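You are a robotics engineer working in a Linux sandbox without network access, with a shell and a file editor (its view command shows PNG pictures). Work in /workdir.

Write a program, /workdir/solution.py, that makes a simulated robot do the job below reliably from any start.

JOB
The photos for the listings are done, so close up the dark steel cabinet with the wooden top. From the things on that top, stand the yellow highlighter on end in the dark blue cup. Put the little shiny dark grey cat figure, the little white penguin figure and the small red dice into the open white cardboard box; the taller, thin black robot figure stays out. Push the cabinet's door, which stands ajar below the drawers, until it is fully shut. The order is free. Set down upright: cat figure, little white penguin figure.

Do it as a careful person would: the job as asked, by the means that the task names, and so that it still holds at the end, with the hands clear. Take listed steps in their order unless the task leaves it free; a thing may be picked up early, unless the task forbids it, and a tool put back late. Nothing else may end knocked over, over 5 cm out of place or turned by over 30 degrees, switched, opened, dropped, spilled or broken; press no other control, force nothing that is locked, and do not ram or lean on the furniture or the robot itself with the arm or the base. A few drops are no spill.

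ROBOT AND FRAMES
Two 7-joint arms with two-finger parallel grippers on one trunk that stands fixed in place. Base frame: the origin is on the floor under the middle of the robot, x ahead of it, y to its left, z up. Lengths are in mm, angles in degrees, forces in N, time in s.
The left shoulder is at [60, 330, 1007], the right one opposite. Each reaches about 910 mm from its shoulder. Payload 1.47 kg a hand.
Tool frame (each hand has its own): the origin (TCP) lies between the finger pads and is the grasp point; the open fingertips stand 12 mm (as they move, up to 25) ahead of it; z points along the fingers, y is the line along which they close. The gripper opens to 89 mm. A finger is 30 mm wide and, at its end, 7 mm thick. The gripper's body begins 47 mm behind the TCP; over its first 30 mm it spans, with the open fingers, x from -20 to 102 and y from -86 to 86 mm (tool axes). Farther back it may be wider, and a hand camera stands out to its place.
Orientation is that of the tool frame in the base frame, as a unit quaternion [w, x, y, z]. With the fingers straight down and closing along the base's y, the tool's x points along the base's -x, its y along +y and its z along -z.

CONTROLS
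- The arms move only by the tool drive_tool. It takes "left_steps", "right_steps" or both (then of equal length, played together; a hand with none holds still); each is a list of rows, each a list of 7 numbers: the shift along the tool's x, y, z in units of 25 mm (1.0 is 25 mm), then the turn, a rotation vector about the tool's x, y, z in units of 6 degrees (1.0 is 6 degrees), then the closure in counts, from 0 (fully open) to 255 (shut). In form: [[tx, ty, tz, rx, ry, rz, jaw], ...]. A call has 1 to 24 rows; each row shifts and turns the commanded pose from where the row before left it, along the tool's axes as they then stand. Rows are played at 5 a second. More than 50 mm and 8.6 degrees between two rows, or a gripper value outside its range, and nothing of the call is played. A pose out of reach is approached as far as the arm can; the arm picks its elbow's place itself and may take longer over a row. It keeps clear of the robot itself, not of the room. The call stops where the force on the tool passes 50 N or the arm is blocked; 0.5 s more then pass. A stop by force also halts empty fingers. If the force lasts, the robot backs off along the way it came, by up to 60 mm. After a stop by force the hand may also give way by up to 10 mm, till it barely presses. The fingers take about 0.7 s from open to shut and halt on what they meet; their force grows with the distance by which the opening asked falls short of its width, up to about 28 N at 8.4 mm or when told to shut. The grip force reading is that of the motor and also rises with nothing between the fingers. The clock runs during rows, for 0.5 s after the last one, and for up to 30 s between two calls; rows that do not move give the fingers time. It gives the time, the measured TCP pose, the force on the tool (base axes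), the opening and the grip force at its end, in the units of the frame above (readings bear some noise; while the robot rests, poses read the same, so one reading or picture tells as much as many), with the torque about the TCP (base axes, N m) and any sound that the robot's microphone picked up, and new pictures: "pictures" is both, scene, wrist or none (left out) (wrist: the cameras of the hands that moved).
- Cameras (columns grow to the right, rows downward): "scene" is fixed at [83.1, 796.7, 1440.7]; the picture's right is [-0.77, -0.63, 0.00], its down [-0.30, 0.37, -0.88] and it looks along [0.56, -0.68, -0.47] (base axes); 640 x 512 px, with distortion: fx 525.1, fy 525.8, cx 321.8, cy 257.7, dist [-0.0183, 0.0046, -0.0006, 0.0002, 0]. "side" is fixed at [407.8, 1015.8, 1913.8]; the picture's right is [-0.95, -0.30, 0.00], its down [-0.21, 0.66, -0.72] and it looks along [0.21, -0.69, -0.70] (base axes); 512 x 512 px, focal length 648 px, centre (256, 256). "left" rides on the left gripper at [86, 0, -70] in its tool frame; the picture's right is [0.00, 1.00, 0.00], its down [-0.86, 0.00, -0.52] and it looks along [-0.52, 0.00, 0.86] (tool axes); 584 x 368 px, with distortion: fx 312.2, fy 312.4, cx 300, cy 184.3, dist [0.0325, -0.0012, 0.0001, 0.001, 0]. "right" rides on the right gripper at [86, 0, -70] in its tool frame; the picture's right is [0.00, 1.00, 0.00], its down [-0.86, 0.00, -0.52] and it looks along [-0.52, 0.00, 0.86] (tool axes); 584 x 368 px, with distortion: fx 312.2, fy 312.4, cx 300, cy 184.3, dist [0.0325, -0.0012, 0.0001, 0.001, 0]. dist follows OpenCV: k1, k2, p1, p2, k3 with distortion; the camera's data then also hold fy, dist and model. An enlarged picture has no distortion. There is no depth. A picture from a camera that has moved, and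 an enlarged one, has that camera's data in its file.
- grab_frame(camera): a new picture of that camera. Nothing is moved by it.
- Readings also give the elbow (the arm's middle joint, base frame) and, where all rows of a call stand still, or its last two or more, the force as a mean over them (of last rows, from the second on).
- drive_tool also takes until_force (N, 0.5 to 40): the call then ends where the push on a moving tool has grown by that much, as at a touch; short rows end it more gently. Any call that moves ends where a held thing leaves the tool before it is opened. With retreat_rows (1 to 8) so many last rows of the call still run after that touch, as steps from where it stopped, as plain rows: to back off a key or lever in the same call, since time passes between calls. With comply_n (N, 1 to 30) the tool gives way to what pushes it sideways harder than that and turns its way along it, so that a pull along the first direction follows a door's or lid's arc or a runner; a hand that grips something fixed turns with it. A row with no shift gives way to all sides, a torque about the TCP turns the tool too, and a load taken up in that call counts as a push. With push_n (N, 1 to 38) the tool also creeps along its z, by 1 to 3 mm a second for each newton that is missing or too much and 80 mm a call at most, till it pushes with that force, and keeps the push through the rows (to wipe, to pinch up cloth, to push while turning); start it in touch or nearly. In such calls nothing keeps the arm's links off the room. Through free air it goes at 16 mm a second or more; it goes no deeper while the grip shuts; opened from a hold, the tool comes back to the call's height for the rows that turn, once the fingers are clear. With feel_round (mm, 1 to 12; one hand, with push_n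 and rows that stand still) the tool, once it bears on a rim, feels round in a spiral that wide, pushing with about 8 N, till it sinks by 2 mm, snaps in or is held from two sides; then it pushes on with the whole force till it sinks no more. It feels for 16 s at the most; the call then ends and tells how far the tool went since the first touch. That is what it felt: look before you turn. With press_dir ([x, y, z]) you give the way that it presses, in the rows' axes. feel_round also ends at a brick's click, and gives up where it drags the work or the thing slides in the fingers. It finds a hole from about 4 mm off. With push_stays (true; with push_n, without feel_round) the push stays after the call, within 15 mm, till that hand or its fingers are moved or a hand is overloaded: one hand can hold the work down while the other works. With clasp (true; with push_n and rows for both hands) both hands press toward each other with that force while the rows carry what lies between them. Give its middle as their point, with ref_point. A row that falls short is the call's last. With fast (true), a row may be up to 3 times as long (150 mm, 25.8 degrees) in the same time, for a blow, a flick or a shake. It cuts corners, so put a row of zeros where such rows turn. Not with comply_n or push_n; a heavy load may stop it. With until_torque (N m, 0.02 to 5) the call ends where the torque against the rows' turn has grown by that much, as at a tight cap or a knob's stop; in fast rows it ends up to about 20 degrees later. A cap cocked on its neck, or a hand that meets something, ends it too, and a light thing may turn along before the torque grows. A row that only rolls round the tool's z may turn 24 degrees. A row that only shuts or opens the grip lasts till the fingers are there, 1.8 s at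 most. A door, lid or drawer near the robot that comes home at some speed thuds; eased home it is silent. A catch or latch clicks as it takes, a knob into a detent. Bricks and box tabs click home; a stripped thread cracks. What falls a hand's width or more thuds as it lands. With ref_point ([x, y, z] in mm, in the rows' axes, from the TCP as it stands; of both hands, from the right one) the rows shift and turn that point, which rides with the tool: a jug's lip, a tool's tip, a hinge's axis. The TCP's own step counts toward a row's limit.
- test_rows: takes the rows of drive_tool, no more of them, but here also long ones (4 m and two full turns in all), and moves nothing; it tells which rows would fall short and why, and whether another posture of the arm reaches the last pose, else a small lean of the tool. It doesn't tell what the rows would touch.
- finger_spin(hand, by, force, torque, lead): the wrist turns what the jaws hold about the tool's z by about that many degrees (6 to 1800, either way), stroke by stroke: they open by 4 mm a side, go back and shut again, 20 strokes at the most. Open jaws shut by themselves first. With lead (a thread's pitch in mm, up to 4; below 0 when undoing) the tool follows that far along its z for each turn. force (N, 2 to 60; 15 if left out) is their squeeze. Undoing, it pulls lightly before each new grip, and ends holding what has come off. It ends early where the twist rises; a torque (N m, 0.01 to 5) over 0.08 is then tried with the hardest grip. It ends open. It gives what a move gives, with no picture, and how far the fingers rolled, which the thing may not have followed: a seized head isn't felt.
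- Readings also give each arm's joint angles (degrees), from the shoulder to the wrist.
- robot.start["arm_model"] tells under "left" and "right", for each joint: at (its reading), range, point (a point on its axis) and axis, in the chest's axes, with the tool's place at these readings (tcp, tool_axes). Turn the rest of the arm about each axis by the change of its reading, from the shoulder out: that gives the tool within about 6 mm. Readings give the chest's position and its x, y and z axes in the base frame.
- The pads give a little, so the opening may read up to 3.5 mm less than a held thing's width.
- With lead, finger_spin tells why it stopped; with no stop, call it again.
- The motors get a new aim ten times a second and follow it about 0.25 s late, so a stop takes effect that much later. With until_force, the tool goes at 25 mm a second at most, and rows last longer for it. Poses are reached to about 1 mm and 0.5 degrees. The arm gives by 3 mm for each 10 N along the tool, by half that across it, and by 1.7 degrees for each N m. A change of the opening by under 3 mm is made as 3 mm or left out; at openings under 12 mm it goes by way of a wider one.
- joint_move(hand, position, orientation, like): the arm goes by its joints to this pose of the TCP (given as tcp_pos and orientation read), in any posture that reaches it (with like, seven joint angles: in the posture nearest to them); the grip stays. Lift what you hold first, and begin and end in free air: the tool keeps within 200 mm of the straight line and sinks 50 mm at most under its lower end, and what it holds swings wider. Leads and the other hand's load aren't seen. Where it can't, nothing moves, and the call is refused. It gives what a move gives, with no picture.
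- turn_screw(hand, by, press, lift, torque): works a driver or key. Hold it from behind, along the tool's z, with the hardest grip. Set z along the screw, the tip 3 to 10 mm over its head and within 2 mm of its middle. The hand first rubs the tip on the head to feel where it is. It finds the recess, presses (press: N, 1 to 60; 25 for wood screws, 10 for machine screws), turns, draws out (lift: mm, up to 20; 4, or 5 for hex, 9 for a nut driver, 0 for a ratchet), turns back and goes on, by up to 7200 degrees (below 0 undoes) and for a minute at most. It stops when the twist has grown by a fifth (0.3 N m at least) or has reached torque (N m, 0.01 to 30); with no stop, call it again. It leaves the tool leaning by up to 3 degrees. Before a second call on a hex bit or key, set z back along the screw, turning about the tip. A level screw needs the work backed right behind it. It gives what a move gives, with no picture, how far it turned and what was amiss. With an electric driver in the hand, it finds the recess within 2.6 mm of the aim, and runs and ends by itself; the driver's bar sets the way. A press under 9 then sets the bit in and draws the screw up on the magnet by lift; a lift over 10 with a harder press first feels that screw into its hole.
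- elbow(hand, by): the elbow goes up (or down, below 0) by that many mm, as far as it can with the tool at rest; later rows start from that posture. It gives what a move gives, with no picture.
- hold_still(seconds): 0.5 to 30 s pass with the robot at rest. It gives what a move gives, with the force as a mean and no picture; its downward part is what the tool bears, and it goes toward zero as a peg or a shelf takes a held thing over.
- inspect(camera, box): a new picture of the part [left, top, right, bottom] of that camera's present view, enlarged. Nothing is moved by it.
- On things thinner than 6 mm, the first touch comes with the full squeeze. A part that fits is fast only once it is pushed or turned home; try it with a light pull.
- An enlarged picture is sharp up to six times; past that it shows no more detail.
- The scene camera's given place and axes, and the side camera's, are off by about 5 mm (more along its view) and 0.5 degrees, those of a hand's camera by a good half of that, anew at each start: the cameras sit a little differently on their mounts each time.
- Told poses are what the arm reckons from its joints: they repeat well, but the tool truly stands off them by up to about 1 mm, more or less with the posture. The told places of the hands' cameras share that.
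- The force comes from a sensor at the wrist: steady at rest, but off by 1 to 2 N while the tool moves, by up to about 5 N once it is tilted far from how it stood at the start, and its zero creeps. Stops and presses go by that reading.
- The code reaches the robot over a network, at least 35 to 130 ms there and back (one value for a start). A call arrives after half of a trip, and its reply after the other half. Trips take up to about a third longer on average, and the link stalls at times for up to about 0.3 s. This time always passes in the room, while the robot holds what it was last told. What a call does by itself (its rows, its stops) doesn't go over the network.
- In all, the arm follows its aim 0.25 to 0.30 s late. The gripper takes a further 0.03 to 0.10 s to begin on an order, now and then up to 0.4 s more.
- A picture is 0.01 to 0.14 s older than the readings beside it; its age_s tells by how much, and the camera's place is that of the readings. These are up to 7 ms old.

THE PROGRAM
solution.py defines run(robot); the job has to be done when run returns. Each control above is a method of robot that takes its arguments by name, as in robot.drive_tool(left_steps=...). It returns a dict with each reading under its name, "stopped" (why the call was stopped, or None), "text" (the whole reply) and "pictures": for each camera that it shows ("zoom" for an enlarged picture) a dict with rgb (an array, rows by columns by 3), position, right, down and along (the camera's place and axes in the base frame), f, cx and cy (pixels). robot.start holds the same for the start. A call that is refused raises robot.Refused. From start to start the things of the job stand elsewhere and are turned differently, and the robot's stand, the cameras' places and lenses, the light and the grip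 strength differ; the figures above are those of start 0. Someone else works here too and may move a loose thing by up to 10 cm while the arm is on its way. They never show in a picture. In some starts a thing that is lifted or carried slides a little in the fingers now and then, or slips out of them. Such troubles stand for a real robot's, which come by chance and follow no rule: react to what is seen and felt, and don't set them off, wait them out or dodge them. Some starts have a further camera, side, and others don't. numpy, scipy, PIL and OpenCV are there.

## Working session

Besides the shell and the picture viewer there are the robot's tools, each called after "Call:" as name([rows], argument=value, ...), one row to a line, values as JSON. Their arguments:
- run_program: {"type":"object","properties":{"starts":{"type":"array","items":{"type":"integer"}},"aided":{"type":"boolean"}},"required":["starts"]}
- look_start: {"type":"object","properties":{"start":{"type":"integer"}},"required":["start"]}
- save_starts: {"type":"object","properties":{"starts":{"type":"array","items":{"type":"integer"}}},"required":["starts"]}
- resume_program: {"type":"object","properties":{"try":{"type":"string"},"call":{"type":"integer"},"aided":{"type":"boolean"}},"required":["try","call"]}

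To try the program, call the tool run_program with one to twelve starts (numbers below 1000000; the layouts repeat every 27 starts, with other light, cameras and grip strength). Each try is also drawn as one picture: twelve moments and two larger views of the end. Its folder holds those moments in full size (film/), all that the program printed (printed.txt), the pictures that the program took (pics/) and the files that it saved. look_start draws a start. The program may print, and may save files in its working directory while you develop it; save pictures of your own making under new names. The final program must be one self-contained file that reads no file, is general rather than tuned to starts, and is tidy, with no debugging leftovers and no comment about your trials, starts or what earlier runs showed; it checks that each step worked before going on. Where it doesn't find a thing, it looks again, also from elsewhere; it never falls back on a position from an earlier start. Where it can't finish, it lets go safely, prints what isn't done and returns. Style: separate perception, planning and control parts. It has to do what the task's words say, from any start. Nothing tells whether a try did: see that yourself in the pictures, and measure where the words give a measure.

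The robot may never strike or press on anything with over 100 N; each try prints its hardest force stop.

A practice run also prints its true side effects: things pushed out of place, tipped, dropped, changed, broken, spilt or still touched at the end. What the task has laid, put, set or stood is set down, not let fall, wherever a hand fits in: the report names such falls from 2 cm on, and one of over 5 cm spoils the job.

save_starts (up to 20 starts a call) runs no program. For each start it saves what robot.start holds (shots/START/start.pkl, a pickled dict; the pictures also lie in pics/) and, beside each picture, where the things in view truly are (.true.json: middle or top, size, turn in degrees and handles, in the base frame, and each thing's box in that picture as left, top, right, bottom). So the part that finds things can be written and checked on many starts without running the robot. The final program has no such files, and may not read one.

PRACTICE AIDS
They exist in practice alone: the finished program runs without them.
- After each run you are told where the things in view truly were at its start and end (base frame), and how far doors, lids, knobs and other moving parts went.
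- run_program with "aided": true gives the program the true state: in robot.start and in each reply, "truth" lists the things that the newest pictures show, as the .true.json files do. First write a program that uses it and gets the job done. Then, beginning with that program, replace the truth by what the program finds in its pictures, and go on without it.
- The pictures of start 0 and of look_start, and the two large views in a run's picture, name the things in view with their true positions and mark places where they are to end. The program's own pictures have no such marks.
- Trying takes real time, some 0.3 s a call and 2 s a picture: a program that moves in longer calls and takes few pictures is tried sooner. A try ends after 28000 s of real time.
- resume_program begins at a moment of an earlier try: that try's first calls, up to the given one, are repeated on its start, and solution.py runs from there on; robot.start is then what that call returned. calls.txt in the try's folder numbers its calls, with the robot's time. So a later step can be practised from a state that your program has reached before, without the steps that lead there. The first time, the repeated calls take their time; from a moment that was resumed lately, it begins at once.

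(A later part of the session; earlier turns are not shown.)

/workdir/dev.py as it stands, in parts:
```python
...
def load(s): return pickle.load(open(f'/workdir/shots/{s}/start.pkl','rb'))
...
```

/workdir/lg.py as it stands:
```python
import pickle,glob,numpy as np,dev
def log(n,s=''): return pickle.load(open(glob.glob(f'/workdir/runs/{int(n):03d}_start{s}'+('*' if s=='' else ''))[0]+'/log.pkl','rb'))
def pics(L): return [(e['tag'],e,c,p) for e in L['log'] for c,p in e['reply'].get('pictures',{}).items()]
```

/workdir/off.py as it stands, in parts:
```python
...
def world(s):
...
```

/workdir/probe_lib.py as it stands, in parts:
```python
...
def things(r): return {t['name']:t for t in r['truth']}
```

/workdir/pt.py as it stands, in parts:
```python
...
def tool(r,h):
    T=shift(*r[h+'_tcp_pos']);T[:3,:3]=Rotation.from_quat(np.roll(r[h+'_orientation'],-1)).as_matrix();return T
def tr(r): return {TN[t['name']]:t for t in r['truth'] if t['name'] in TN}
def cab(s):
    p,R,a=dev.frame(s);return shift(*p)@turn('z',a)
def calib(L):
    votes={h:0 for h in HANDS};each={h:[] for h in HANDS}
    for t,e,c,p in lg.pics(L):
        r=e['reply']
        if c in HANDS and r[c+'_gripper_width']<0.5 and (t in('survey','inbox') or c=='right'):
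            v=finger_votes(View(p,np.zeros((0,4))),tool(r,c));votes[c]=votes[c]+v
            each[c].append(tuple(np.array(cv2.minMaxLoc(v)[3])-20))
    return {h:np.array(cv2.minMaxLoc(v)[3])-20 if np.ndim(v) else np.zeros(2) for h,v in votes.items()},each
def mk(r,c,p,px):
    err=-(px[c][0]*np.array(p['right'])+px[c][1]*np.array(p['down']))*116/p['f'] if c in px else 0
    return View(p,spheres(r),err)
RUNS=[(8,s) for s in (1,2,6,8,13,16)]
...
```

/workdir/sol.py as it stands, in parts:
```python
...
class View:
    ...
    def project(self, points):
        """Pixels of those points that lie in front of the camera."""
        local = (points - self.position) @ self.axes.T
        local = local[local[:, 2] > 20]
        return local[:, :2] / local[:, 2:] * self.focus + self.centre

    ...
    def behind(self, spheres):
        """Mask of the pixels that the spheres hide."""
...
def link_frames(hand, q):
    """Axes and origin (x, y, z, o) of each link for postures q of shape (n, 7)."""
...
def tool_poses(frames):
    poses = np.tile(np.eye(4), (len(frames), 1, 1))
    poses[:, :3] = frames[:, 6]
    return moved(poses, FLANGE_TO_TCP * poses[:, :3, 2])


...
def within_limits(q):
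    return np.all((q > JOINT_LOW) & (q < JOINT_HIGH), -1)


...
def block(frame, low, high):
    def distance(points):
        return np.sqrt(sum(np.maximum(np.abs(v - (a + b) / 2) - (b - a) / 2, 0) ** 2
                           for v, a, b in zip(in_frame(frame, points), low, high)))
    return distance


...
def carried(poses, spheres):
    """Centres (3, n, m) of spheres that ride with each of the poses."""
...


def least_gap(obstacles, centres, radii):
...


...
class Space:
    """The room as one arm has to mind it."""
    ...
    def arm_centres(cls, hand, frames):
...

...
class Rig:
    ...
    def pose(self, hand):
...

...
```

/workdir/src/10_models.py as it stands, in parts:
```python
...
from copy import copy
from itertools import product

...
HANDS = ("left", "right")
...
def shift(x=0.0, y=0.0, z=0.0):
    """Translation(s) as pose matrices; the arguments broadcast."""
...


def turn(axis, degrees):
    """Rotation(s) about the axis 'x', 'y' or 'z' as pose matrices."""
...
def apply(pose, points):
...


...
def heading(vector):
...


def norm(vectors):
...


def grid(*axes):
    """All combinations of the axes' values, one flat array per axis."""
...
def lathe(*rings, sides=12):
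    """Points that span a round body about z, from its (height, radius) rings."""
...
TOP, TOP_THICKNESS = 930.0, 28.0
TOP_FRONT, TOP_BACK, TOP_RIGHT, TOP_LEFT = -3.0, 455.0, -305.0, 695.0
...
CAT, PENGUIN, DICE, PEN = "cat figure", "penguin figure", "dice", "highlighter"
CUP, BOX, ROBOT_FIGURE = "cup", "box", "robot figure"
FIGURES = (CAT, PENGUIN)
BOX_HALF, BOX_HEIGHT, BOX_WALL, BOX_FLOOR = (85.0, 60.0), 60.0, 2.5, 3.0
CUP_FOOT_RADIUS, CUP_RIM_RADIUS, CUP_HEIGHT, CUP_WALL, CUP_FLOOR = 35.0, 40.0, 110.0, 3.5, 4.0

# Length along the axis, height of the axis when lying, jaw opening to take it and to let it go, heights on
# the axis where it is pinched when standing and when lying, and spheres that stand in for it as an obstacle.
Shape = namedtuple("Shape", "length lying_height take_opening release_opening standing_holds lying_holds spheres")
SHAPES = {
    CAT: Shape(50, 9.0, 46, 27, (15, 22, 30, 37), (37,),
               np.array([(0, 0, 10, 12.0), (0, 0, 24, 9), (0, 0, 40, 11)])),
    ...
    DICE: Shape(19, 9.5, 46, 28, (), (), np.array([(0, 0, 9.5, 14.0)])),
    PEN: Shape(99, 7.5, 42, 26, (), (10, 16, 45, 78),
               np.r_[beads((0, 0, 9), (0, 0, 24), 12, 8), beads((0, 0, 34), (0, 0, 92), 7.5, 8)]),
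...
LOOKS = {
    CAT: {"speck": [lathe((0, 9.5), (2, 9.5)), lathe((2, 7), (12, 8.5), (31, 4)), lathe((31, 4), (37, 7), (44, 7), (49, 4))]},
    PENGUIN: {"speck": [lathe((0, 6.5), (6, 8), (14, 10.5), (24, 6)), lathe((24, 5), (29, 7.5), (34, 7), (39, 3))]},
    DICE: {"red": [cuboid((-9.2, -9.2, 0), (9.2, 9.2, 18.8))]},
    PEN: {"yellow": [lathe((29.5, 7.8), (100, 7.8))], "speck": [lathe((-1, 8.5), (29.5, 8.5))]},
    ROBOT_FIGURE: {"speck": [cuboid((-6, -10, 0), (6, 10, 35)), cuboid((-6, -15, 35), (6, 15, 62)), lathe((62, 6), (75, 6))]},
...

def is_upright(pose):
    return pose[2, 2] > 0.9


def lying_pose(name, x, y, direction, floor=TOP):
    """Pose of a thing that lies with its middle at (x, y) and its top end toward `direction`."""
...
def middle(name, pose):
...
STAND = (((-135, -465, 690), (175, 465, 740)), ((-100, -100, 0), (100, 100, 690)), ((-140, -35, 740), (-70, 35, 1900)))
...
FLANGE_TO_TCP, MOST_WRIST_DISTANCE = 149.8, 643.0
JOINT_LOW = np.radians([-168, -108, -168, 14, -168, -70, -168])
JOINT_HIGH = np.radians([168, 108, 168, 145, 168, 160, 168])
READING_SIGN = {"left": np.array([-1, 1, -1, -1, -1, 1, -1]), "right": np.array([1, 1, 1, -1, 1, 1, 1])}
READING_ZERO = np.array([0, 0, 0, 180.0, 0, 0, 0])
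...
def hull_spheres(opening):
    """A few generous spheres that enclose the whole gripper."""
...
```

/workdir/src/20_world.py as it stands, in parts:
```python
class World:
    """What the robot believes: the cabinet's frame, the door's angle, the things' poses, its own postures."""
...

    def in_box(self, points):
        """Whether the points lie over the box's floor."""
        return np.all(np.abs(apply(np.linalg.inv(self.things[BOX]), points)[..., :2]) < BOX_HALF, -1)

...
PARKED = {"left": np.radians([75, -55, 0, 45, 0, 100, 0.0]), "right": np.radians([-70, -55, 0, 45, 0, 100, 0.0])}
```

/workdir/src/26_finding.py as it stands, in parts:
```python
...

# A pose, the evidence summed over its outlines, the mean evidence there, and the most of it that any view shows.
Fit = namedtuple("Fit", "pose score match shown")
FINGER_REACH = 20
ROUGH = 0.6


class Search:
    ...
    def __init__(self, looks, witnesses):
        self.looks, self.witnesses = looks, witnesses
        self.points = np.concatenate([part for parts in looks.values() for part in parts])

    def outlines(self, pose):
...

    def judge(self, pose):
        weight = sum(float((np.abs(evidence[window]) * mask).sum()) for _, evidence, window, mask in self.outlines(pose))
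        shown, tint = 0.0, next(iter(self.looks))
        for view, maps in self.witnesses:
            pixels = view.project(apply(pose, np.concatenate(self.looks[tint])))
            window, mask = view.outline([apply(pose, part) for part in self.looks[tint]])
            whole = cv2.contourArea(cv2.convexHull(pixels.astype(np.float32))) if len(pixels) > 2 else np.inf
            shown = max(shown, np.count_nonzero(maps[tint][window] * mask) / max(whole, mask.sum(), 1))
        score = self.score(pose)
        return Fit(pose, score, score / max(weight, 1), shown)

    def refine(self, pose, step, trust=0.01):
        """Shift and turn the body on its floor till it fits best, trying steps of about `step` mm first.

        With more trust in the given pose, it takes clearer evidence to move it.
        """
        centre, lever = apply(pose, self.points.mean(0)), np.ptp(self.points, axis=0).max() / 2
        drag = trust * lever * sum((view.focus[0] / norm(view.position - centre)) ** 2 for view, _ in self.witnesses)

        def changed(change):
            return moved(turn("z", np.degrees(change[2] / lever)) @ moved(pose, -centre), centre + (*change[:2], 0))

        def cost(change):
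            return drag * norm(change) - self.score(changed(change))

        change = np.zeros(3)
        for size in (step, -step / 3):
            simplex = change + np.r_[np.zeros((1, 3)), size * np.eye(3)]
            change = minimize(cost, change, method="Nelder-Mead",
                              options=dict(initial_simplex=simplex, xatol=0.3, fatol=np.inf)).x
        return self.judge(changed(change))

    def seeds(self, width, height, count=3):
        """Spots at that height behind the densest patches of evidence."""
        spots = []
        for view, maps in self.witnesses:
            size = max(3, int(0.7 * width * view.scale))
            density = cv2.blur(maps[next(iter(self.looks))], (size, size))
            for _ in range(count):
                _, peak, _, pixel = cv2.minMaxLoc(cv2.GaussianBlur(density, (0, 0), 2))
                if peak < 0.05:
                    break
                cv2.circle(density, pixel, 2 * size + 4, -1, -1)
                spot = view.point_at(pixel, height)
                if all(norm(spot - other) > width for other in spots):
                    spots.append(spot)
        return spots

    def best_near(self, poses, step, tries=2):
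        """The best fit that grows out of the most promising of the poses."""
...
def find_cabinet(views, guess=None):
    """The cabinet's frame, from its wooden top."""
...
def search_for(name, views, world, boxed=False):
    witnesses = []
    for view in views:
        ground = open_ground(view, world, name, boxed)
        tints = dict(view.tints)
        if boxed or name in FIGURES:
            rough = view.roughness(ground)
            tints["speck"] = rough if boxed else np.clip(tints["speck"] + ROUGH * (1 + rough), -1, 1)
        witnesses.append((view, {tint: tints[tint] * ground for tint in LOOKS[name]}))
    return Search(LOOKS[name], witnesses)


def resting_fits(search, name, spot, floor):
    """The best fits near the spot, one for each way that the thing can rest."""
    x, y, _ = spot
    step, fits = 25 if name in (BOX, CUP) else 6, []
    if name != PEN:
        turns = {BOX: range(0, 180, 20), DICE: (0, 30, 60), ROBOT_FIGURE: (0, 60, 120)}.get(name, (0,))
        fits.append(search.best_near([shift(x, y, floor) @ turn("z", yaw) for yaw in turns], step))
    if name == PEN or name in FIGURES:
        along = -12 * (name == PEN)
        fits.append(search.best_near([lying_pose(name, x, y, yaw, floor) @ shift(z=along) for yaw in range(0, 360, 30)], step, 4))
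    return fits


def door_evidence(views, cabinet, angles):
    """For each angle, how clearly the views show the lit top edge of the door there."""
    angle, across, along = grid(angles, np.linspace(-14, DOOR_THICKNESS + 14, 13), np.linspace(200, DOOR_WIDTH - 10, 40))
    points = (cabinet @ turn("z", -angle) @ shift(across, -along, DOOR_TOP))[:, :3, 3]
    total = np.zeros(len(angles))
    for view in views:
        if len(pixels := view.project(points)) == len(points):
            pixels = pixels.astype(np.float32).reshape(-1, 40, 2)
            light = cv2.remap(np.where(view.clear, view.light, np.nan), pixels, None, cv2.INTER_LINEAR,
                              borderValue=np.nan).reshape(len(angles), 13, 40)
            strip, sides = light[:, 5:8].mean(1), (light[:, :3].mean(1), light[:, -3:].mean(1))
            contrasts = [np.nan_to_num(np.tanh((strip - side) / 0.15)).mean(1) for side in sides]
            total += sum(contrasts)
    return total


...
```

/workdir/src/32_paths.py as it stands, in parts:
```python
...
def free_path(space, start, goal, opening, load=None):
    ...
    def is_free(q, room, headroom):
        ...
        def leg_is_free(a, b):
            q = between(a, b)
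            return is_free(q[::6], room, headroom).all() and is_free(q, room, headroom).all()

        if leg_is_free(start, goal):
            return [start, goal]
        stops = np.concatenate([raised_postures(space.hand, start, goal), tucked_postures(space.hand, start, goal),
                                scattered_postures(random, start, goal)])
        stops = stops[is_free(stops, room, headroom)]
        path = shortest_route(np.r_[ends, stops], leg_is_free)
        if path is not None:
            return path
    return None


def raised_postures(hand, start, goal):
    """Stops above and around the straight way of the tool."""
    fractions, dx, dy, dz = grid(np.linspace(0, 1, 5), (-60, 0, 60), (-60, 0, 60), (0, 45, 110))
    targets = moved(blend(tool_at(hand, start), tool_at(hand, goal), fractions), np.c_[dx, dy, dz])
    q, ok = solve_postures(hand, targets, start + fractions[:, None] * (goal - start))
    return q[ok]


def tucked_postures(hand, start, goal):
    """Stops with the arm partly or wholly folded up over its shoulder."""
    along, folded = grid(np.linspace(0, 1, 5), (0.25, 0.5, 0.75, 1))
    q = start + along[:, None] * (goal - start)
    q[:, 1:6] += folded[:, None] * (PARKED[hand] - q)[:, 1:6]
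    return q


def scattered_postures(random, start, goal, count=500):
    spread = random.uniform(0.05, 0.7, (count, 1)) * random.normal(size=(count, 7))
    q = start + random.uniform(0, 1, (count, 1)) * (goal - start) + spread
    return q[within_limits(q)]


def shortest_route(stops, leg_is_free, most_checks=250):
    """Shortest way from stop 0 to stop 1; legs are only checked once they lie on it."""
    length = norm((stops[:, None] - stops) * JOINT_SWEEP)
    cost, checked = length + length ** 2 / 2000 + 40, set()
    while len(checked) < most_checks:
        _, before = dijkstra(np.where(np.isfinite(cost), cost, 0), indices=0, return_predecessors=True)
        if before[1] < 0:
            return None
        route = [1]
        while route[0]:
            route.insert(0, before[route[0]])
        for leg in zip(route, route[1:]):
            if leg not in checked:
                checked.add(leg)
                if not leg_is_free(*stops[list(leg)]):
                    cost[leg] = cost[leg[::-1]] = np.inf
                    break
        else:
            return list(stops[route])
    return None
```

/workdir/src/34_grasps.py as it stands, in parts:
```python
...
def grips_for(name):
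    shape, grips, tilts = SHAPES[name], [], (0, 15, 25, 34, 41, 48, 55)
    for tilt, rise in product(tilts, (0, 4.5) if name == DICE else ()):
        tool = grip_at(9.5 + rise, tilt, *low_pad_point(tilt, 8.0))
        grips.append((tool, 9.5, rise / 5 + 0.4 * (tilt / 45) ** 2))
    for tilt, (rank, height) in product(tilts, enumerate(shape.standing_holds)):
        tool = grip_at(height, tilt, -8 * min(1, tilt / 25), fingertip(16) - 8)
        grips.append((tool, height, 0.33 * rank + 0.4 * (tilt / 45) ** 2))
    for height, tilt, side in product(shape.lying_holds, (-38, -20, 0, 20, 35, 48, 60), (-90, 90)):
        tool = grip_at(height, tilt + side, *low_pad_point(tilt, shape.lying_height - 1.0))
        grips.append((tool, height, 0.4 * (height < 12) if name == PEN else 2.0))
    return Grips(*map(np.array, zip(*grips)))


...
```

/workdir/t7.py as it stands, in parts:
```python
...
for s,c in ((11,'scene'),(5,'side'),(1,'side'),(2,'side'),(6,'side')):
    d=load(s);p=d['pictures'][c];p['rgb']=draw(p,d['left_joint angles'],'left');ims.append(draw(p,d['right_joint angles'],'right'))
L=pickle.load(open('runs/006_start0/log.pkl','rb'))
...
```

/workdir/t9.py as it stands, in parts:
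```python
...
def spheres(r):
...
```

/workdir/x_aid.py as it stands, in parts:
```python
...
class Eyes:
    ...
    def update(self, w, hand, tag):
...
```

```bash
cd /workdir && cat > t14.py <<'E'
from pt import *
rows=[]
def selfgaps(hand,q):
    frames,(owner,spheres)=link_frames(hand,q),Space.ARMS[hand]
    centres,radii,hull=Space.arm_centres(hand,frames),spheres[:,3],hull_spheres(60)
    hd=carried(tool_poses(frames),hull);out=[]
    for inner,outer,orad in ((owner<3,hd,hull[:,3]),(owner<2,centres[...,owner>3],radii[owner>3]),(owner==4,hd[...,:-3],hull[:-3,3])):
        apart=np.sqrt(np.sum((centres[...,inner,None]-outer[:,:,None])**2,0));out.append((apart-radii[inner,None]-orad).min((1,2))[0])
    st=[block(np.eye(4),*c) for c in STAND]
    out+=[least_gap(st,hd,hull[:,3])[0],least_gap(st,centres[...,owner>0],radii[owner>0])[0]]
    return out
for n,s in RUNS+[(7,0)]:
    for e in lg.log(n,s)['log']:
        if e['control']=='joint_move':
            h=e['args']['hand'];q=np.radians(READING_ZERO+READING_SIGN[h]*np.array(e['args']['like']))
            d=np.abs(np.array(e['args']['like'])-e['reply'][h+'_joint angles']).max()
            rows.append([s,h=='left',d,*selfgaps(h,q[None]),*np.degrees(q)])
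R=np.array(rows);print(len(R));np.set_printoptions(precision=0)
print(R[R[:,2]>5])
for k in range(3,8): print(k);print(R[np.argsort(R[:,k])[:3]])
print(R[np.argsort(R[:,11])[:4]])
print([j['range'] for j in dev.load(0)['arm_model']['left']['joints']] if 'joints' in dev.load(0)['arm_model']['left'] else dev.load(0)['arm_model']['left'])
E
python3 t14.py
```

```text
635
[[   1.    1.    7.  312.  178.   74.  503.  192.  -29.    5.    0.   84.   -0.   28.    0.]
 [   1.    1.   11.  309.  164.   74.  415.  196.  -39.   -1.   -4.   71.    1.   25.   -1.]
 [   1.    1.    5.  315.  162.   70.  360.  206.  -58.    5.    4.   69.   13.   32.  -25.]
 [   2.    1.   11.  265.  186.   68.  468.  217.   70.   -2.    4.   95.  -10.  103.  -79.]
 [   2.    1.    5.  320.  147.   77.  423.  217.   42.   -6.   -0.   58.   -4.   38.   56.]
 [   2.    1.  129.  230.  108.   74.  384.   44.   51.  -69.    0.   33.   -0.   51.    0.]
 [   6.    1.    6.  288.  151.   74.  447.  193.  -29.   -6.    0.   60.   -0.    5.    0.]
 [   6.    1.    8.  335.  171.   73.  478.  217.   24.    2.  -12.   77.  -35.   76.   76.]
 [   6.    0.    6.  335.  173.   68.  443.  205.   -4.    6.   12.   80.   28.   74.   83.]
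 [   6.    0.    8.  335.  173.   68.  444.  205.   -5.    6.   13.   80.   28.   74.   83.]
 [   6.    0.    5.  323.  186.   70.  590.  197.    7.    5.    1.   95.   -7.   42.   23.]
 [   6.    1.   11.  313.  157.   74.  535.  204.    6.   -3.   -0.   65.   -1.   30.    1.]
 [   8.    1.    7.  327.  156.   68.  439.  196.  -38.   -4.    3.   64.   33.   52.  -47.]
 [  13.    1.    6.  303.  169.   74.  485.  192.  -27.    1.   -2.   75.   -1.   19.    1.]
 [  13.    1.    6.  262.  160.   74.  489.  217.   25.   26.  -62.   68.  -47.   -8.   70.]
 [  16.    1.    6.  260.  168.   68.  337.  202.    2.   -2.   38.   74.  -16.  103.  -77.]
 [  16.    1.    5.  246.  195.   70.  486.  217.   41.   12.   19.  114.    0.  115.  -23.]
 [  16.    1.    8.  222.  189.   78.  432.  217.   59.    4.   -1.  101.   13.  124.   26.]
 [  16.    1.    7.  335.  173.   80.  404.  217.   56.    0.    3.   79.   -1.   79.   28.]
 [  16.    1.   10.  331.  160.   80.  418.  217.   59.   -2.   -1.   68.   -8.   56.   29.]
 [  16.    1.    6.  335.  183.   79.  481.  217.   53.   10.    5.   90.  -12.   70.   48.]
 [  16.    1.    8.  264.  180.   70.  359.  217.   22.    7.   23.   86.    4.  103. -100.]
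 [  16.    1.    7.  267.  177.   70.  350.  217.   22.    5.   23.   84.    4.  103. -100.]
 [  16.    1.    7.  236.  158.   74.  300.  211.   14.   -4.    4.   66.   26.  103. -122.]
 [  16.    1.   22.  256.  166.   70.  314.  214.   14.    6.    4.   73.   29.  104. -101.]]
3
[[  8.   0.   1. 123. 125.  79. 298. 123. -40. -46.  -4.  43. -12.  99. -24.]
 [ 13.   0.   1. 123. 125.  78. 304. 111. -43. -49.  -6.  43. -11.  99. -20.]
 [ 13.   0.   0. 125. 122.  80. 273. 188. -19. -42. -10.  41. -20.  98. -42.]]
4
[[  2.   1.   1. 140.  82.  78. 332. 177.  -1. -74.   7.  20. -25.  66.  52.]
 [ 16.   1.   1. 155.  84.  78. 342. 177.   2. -70.   6.  20. -25.  61.  51.]
 [  2.   1.   1. 187.  97.  80. 390. 175.  12. -69.   3.  27. -12.  57.  26.]]
5
[[  16.    1.    1.  163.  194.   61.  338.  209.    9.   39.   35.  112.    6.  133. -149.]
 [  16.    1.    1.  165.  192.   62.  331.  208.    8.   36.   35.  108.    6.  132. -150.]
 [  16.    1.    1.  207.  193.   66.  420.  217.   28.   19.   30.  110.   -7.  121.  -72.]]
6
[[   8.    0.    2.  142.  111.   67.  228.  217.   70.  -13.  -15.   35.  -54.   94. -128.]
 [  13.    0.    3.  147.  109.   67.  238.  217.   79.  -16.  -28.   34.  -59.   95. -128.]
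 [  16.    1.    5.  330.  144.   73.  248.  217. -111.   -3.   52.   56.   44.   59.   77.]]
7
[[  2.   1. 129. 230. 108.  74. 384.  44.  51. -69.   0.  33.  -0.  51.   0.]
 [  2.   1.   0. 230. 108.  74. 384.  44.  51. -69.   0.  33.  -0.  51.   0.]
 [ 13.   0.   2. 138. 128.  74. 342.  54. -70. -55.   0.  45.   0. 100.   0.]]
[[   2.    1.    1.  140.   82.   78.  332.  177.   -1.  -74.    7.   20.  -25.   66.   52.]
 [  16.    1.    1.  155.   84.   78.  342.  177.    2.  -70.    6.   20.  -25.   61.   51.]
 [   2.    1.    1.  187.   97.   80.  390.  175.   12.  -69.    3.   27.  -12.   57.   26.]
 [  16.    1.    1.  190.   98.   73.  294.  187.    7.  -34.    3.   28.   62.   82. -118.]]
{'at': [42.2, -13.83, 0.25, 77.37, 0.12, 116.5, -137.53], 'range': [[-175.0, 175.0], [-116.0, 118.0], [-175.0, 175.0], [-3.0, 181.0], [-175.0, 175.0], [-95.0, 178.0], [-175.0, 175.0]], 'point': [[60.0, 330.0, 0.0], [60.0, 330.0, 0.0], [8.1, 377.1, 284.5], [45.7, 342.6, 297.1], [246.3, 158.9, 519.1], [246.3, 158.9, 519.1], [302.3, 107.5, 422.0]], 'axis': [[0.0, 0.0, -1.0], [0.6717, 0.7408, 0.0], [0.1771, -0.1606, -0.971], [0.6748, 0.738, 0.001], [-0.6603, 0.6045, -0.4457], [0.6755, 0.7373, -0.0009], [0.001, 0.0002, 1.0]], 'slides': [False, False, False, False, False, False, False], 'tcp': [302.1, 107.5, 272.2], 'tool_axes': [[-1.0, 0.0004, 0.001], [0.0004, 1.0, -0.0002], [-0.001, -0.0002, -1.0]]}
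```

```bash
cd /workdir && cat > t15.py <<'E'
from pt import *
np.set_printoptions(precision=0)
L=lg.log(8,2)['log']
for i,e in enumerate(L):
    if e['control']=='joint_move' and np.abs(np.array(e['args']['like'])-e['reply'][e['args']['hand']+'_joint angles']).max()>20:
        for x in L[i-3:i+4]:
            if x['control']=='joint_move': print(x['args']['hand'],np.array(x['args']['like']),np.array(x['reply']['left_joint angles']),np.array(x['reply']['right_joint angles']),round(x['reply']['clock'],1),x['reply']['text'][:60].replace('\n',' '))
for i,e in enumerate(L):
    if e['control']=='joint_move' and abs(e['args']['like'][1]+69)<1 and abs(e['args']['like'][0]+51)<1: print(i,np.array(L[i-1]['reply']['left_joint angles']),np.array(e['reply']['left_joint angles']),np.array(e['reply']['right_joint angles']))
E
python3 t15.py
```

```text
left [-34. -18.   1. 109.   6.  75. -83.] [-33. -18.  -0. 110.   5.  75. -83.] [-68. -55.  -1. 135.  -1. 100.   2.] 145.3 clock: 145.3 left_tcp_pos: [435.0, 550.9, 1150.4] left_orien
left [-40. -35.   1. 122.   4.  67. -55.] [-41. -35.   1. 122.   4.  67. -56.] [-68. -55.  -1. 135.  -1. 100.   2.] 146.7 clock: 146.7 left_tcp_pos: [369.2, 566.6, 1185.8] left_orien
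left [-46. -52.   0. 134.   2.  59. -28.] [-44. -52.  -0. 134.   1.  59. -26.] [-68. -55.  -1. 135.  -1. 100.   2.] 148.2 clock: 148.2 left_tcp_pos: [305.4, 569.8, 1206.4] left_orien
left [-51. -69.  -0. 147.   0.  51.  -0.] [-115.  -48.   15.  121. -129.  -72.  128.] [-68. -55.  -1. 135.  -1. 100.   2.] 152.5 clock: 152.5 left_tcp_pos: [249.8, 566.2, 1214.0] left_orien
11 [-74. -55.  -1. 143.  -2.  41.   1.] [-51. -69.  -0. 147.  -0.  51.   0.] [-68. -55.  -1. 135.  -1. 100.   2.]
118 [-44. -52.  -0. 134.   1.  59. -26.] [-115.  -48.   15.  121. -129.  -72.  128.] [-68. -55.  -1. 135.  -1. 100.   2.]
```

```bash
cd /workdir && python3 - <<'E'
p='/workdir/src/32_paths.py';s=open(p).read()
a=s.index('        stops = stops[is_free');b=s.index('def raised_postures')
s=s[:a]+'''        stops = stops[is_free(stops, room + 4, headroom)]
        path = shortest_route(np.r_[ends, stops], leg_is_free)
        if path is not None:
            return straightened(path, leg_is_free)
    return None


'''+s[b:]
a=s.index('    along, folded = grid');b=s.index('def scattered_postures')
s=s[:a]+'''    along, folded, swung = grid(np.linspace(0, 1, 9), np.linspace(0, 1, 6), np.radians([-20, 0, 20]))
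    q = start + along[:, None] * (goal - start)
    q[:, 1:6] += folded[:, None] * (PARKED[hand] - q)[:, 1:6]
    q[:, 0] += swung
    return q[within_limits(q)]


'''+s[b:]
s=s.replace("cost, checked = length + length ** 2 / 2000 + 40, set()","cost, checked = length + length ** 2 / 150 + 20, set()")
s=s.rstrip()+'''


def straightened(path, leg_is_free):
    """The path without the stops that it does not need."""
    kept = [0]
    while kept[-1] < len(path) - 1:
        kept.append(next(i for i in range(len(path) - 1, 0, -1) if i == kept[-1] + 1 or leg_is_free(path[kept[-1]], path[i])))
    return [path[i] for i in kept]


'''
open(p,'w').write(s)
p='/workdir/src/10_models.py';s=open(p).read()
s=s.replace("JOINT_LOW = np.radians([-168, -108, -168, 14, -168, -70, -168])","JOINT_LOW = np.radians([-168, -60, -168, 25, -168, -70, -168])")
s=s.replace("CAT: Shape(50, 9.0, 46, 27, (15, 22, 30, 37), (37,),","CAT: Shape(50, 9.0, 46, 24, (31, 36), (37,),")
s=s.replace("(), (10, 16, 45, 78),","(), (78, 62, 46, 14),")
open(p,'w').write(s)
p='/workdir/src/34_grasps.py';s=open(p).read()
s=s.replace("0.4 * (height < 12) if name == PEN else 2.0","2.0 * (name != PEN or height < PEN_CAP)")
open(p,'w').write(s)
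p='/workdir/src/10_models.py';s=open(p).read()
s=s.replace("CUP_FOOT_RADIUS, CUP_RIM_RADIUS, CUP_HEIGHT, CUP_WALL, CUP_FLOOR = 35.0, 40.0, 110.0, 3.5, 4.0\n","CUP_FOOT_RADIUS, CUP_RIM_RADIUS, CUP_HEIGHT, CUP_WALL, CUP_FLOOR = 35.0, 40.0, 110.0, 3.5, 4.0\nPEN_CAP = 29.5\n")
s=s.replace("lathe((29.5, 7.8)","lathe((PEN_CAP, 7.8)").replace("(29.5, 8.5))","(PEN_CAP, 8.5))")
open(p,'w').write(s)

p='/workdir/src/26_finding.py';s=open(p).read()
s=s.replace('''# A pose, the evidence summed over its outlines, the mean evidence there, and the most of it that any view shows.
Fit = namedtuple("Fit", "pose score match shown")
FINGER_REACH = 20
ROUGH = 0.6
''','''# A pose, the evidence summed over its outlines, the mean evidence there, how light the body is beside the wood,
# and how much of its outline the best view shows, and shows filled.
Fit = namedtuple("Fit", "pose score match light shown filled")
FINGER_REACH = 20
''').replace("ROUGH * (1 + rough)","0.6 * (1 + rough)")
a=s.index('    def judge');b=s.index('    def refine')
s=s[:a]+'''    def judge(self, pose):
        weight = sum(float((np.abs(evidence[window]) * mask).sum()) for _, evidence, window, mask in self.outlines(pose))
        shown, filled, lights = 0.0, 0.0, [[0.0]]
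        for view, evidence, window, mask in islice(self.outlines(pose), len(self.witnesses)):
            pixels = view.project(apply(pose, np.concatenate(self.looks[self.tint]))).astype(np.float32)
            whole = max(mask.sum(), 1, 0.8 * cv2.contourArea(cv2.convexHull(pixels)) if len(pixels) else np.inf)
            inside = evidence[window] * mask
            shown, filled = max(shown, np.sum(np.abs(inside) > 0.3) / whole), max(filled, np.sum(inside > 0.3) / whole)
            lights.append(view.light[window][inside > 0.3])
        score = self.score(pose)
        return Fit(pose, score, score / max(weight, 1), np.percentile(np.concatenate(lights), 70), shown, filled)

'''+s[b:]
s=s.replace("        self.looks, self.witnesses = looks, witnesses\n","        self.looks, self.tint, self.witnesses = looks, next(iter(looks)), witnesses\n").replace("maps[next(iter(self.looks))]","maps[self.tint]")
a=s.index('def resting_fits');b=s.index('def door_evidence')
s=s[:a]+'''def resting_fit(search, name, spot, floor):
    """The best fit near the spot. A figure counts as lying only where that fits clearly better."""
    x, y, _ = spot
    step, fits = 25 if name in (BOX, CUP) else 6, []
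    if name != PEN:
        turns = {BOX: range(0, 180, 20), DICE: (0, 30, 60), ROBOT_FIGURE: (0, 60, 120)}.get(name, (0,))
        fits.append(search.best_near([shift(x, y, floor) @ turn("z", yaw) for yaw in turns], step))
    if name == PEN or name in FIGURES:
        slid = shift(z=-12 * (name == PEN))
        fits.append(search.best_near([lying_pose(name, x, y, yaw, floor) @ slid for yaw in range(0, 360, 30)], step, 4))
    return max(fits, key=lambda fit: fit.score * (1.15 if is_upright(fit.pose) else 1))


def sightings(name, views, world, boxed=False):
    """Convincing fits of the thing on the top or in the box, apart from each other, the best first."""
    search, floor = search_for(name, views, world, boxed), TOP + BOX_FLOOR * boxed
    width, height = {BOX: (100, 45), CUP: (60, 105), ROBOT_FIGURE: (20, 45), PEN: (15, 8), DICE: (18, 10)}.get(name, (18, 18))
    fits = [resting_fit(search, name, spot, floor) for spot in search.seeds(width, floor + height)]
    found = []
    for fit in sorted(fits, key=lambda fit: -fit.score):
        here = middle(name, fit.pose)
        if (fit.filled > 0.45 and fit.match > 0.1 and world.on_top(here) and (name != ROBOT_FIGURE or fit.light < -0.5)
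                and all(norm(here - middle(name, other.pose)) > 22 for other in found)):
            found.append(fit)
    return found


def find_things(names, views, world, boxed=False):
    """Enter those of the named things in the world that the views show, the large and telling ones first."""
    for name in (CUP, BOX, PEN, DICE, ROBOT_FIGURE):
        for fit in sightings(name, views, world, boxed)[:1] if name in names else ():
            world.things[name] = fit.pose
    figures = {name: sightings(name, views, world, boxed)[:2] for name in FIGURES if name in names}
    choices = []
    for fits in product(*([None, *found] for found in figures.values())):
        chosen = {name: fit for name, fit in zip(figures, fits) if fit}
        spots = [middle(name, fit.pose) for name, fit in chosen.items()]
        if len(spots) < 2 or norm(spots[0] - spots[1]) > 16:
            worth = sum(np.log(fit.score) - ((fit.light - FIGURE_LIGHT[name]) / 0.4) ** 2 for name, fit in chosen.items())
            choices.append((len(chosen), worth, chosen))
    world.things.update({name: fit.pose for name, fit in max(choices, key=lambda choice: choice[:2])[2].items()})


'''+s[b:]
open(p,'w').write(s)
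p='/workdir/src/10_models.py';s=open(p).read()
s=s.replace("from itertools import product","from itertools import islice, product")
s=s.replace('''

def is_upright''','''FIGURE_LIGHT = {CAT: 0.0, PENGUIN: 0.45}  # logarithm of their brightness beside the wood's


def is_upright''')
open(p,'w').write(s)
p='/workdir/src/20_world.py';s=open(p).read()
s=s.replace('''    def in_box(''','''    def on_top(self, point):
        x, y, _ = apply(np.linalg.inv(self.cabinet), point)
        return TOP_FRONT < x < TOP_BACK and TOP_RIGHT < y < TOP_LEFT

    def in_box(''')
open(p,'w').write(s)
E
python3 build.py lib; cat > t16.py <<'E'
from pt import *
for n,s in RUNS:
    L=lg.log(n,s);px,each=calib(L)
    P=[(e['reply'],c,p) for t,e,c,p in lg.pics(L) if t=='survey']
    V=[mk(*x,px) for x in P];T={}
    for r,_,_ in P: T.update(tr(r))
    C=cab(s);f=find_cabinet(V,C@shift(8,-15)@turn('z',1));e=np.linalg.inv(C)@f.pose
    T[ROBOT_FIGURE]=dict(centre=apply(C,(291,330,TOP)))
    w=World(f.pose,{});t=time.time();find_things(list(LOOKS),V,w)
    print(s,'cab',e[:2,3],round(heading(e[:3,0]),1),' '.join(f"{k[:4]}{(middle(k,p)-T[k].get('centre',T[k].get('top')))[:2]}{'' if is_upright(p) else 'L'}" for k,p in w.things.items()),f'{time.time()-t:.1f}s')
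    for k in FIGURES: del w.things[k]
    for k in FIGURES: print('    ',k[:4],[f"{f.score:.0f} m{f.match:.2f} l{f.light:.2f} f{f.filled:.2f} {'U' if is_upright(f.pose) else 'L'}" for f in sightings(k,V,w)])
    out='   track'
    for t,e,c,p in lg.pics(L):
        r=e['reply']
        if t.startswith('carried') and c in HANDS:
            k=CUP if PEN in t else BOX;T.update(tr(r));v=mk(r,c,p,px);ww=copy(w);ww.things={a:b for a,b in w.things.items() if a in(BOX,CUP,ROBOT_FIGURE)}
            v.clear&=~v.behind(np.array([[*apply(tool(r,c),(0,0,15)),25]]))
            f=search_for(k,[v],ww).refine(w.things[k],4,0.1)
            out+=f" {k}{(f.pose[:3,3]-T[k].get('centre',T[k].get('top')))[:2]}{(heading(f.pose[:3,0])-T[k]['yaw']+90)%180-90 if k==BOX else 0:.1f} m{f.match:.2f} s{f.shown:.2f}"
    print(out)
E
python3 t16.py
```

```text
1 cab [3.  2.3] -0.0 cup[0.9 1.4] box[3.7 0.7] high[1.7 1. ]L dice[ 3.1 -0. ] robo[ 1.2 -0.2] cat [2.5 3.7] peng[ 2.5 -1.6] 1.2s
     cat  ['647 m0.97 l0.49 f0.86 U', '446 m0.99 l0.04 f0.86 U']
     peng ['658 m1.00 l0.49 f1.00 U', '484 m0.99 l0.04 f0.85 L']
   track cup[0.1 0.3]0.0 m0.78 s0.98 box[2.  0.8]0.4 m0.98 s0.53 box[ 2.  -0.9]-0.0 m0.98 s0.56 box[2.2 0.5]0.3 m0.98 s0.36
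2 cab [-1.8  6.3] 0.1 cup[-2.5  2.4] box[-1.5  0.8] high[-3.8  3.9]L dice[-2.9  3.1] robo[-3.5  3.6] cat [-1.5  0.2] peng[-1.1  0.8] 1.7s
     cat  ['1071 m0.99 l0.31 f0.88 U', '768 m0.99 l0.06 f0.97 U']
     peng ['1022 m1.00 l0.33 f1.00 U', '628 m1.00 l0.04 f0.97 U']
   track cup[-1.9  2.2]0.0 m0.96 s0.75 box[ 1.9 -0.3]-1.1 m0.93 s0.81 box[ 1.3 -0.6]-0.8 m0.92 s0.88
6 cab [1.8 6.1] -0.2 cup[1.5 1.4] box[2.1 1.6] high[0.6 1.7]L dice[2.9 1.4] robo[-1.2  0.3] cat [1.  1.6] peng[1.9 1.2] 2.3s
     cat  ['712 m0.96 l0.54 f0.85 U', '627 m1.00 l0.11 f0.95 U']
     peng ['712 m1.00 l0.54 f1.00 U', '533 m1.00 l0.09 f0.94 U']
   track cup[ 0.3 -1.5]0.0 m0.98 s0.00 cup[2.2 2.3]0.0 m0.58 s0.04 box[0.2 0.5]-0.3 m0.99 s0.61 box[0.5 1.2]0.3 m0.99 s0.48
8 cab [0.8 2.1] -0.2 cup[ 1.6 -0.5] box[ 1.3 -0.8] high[ 1.4 -2.4]L dice[ 1.9 -0. ] robo[-0.2 -2. ] cat [0.7 4.3] peng[ 0.1 -0.9] 1.8s
     cat  ['611 m1.00 l0.53 f0.84 U', '579 m1.00 l-0.04 f0.85 U']
     peng ['624 m1.00 l0.54 f1.00 U', '533 m1.00 l-0.16 f0.90 U']
   track cup[-0.3 -1.2]0.0 m0.90 s0.97 box[0.9 0.3]0.3 m0.99 s0.60
13 cab [ 1.5 -1.8] -0.1 cup[ 0.4 -0.1] box[3.3 0.3] high[ 3.7 -0.2]L dice[ 2.1 -0.9] robo[-0.1  1.2] cat [3.2 1.6] peng[ 4.3 -1.3] 0.9s
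     cat  ['571 m0.98 l0.03 f0.86 U', '464 m0.99 l0.37 f0.84 U']
     peng ['562 m1.00 l0.04 f0.99 U', '442 m1.00 l0.40 f0.98 U']
   track cup[-0.9 -2.4]0.0 m0.84 s0.95 box[ 4.3 -0.9]1.2 m0.99 s0.51 box[0.5 0.4]0.7 m1.00 s0.59
16 cab [1.3 2.1] 0.1 cup[ 0.7 -0.1] box[-0.6  1.2] high[-1.   1.8]L dice[1.4 1.6] robo[-0.5  2.1] cat [-0.6 -1.1] peng[1.6 1.6] 1.3s
     cat  ['600 m0.99 l0.26 f0.93 U', '344 m1.00 l-0.29 f0.95 U']
     peng ['579 m1.00 l0.26 f0.97 U', '301 m0.99 l-0.34 f0.95 U']
   track cup[ 1.  -0.5]0.0 m0.87 s0.08 box[-0.7 -0.8]0.9 m0.98 s0.63 box[-0.9  0.1]0.7 m0.89 s0.85
```

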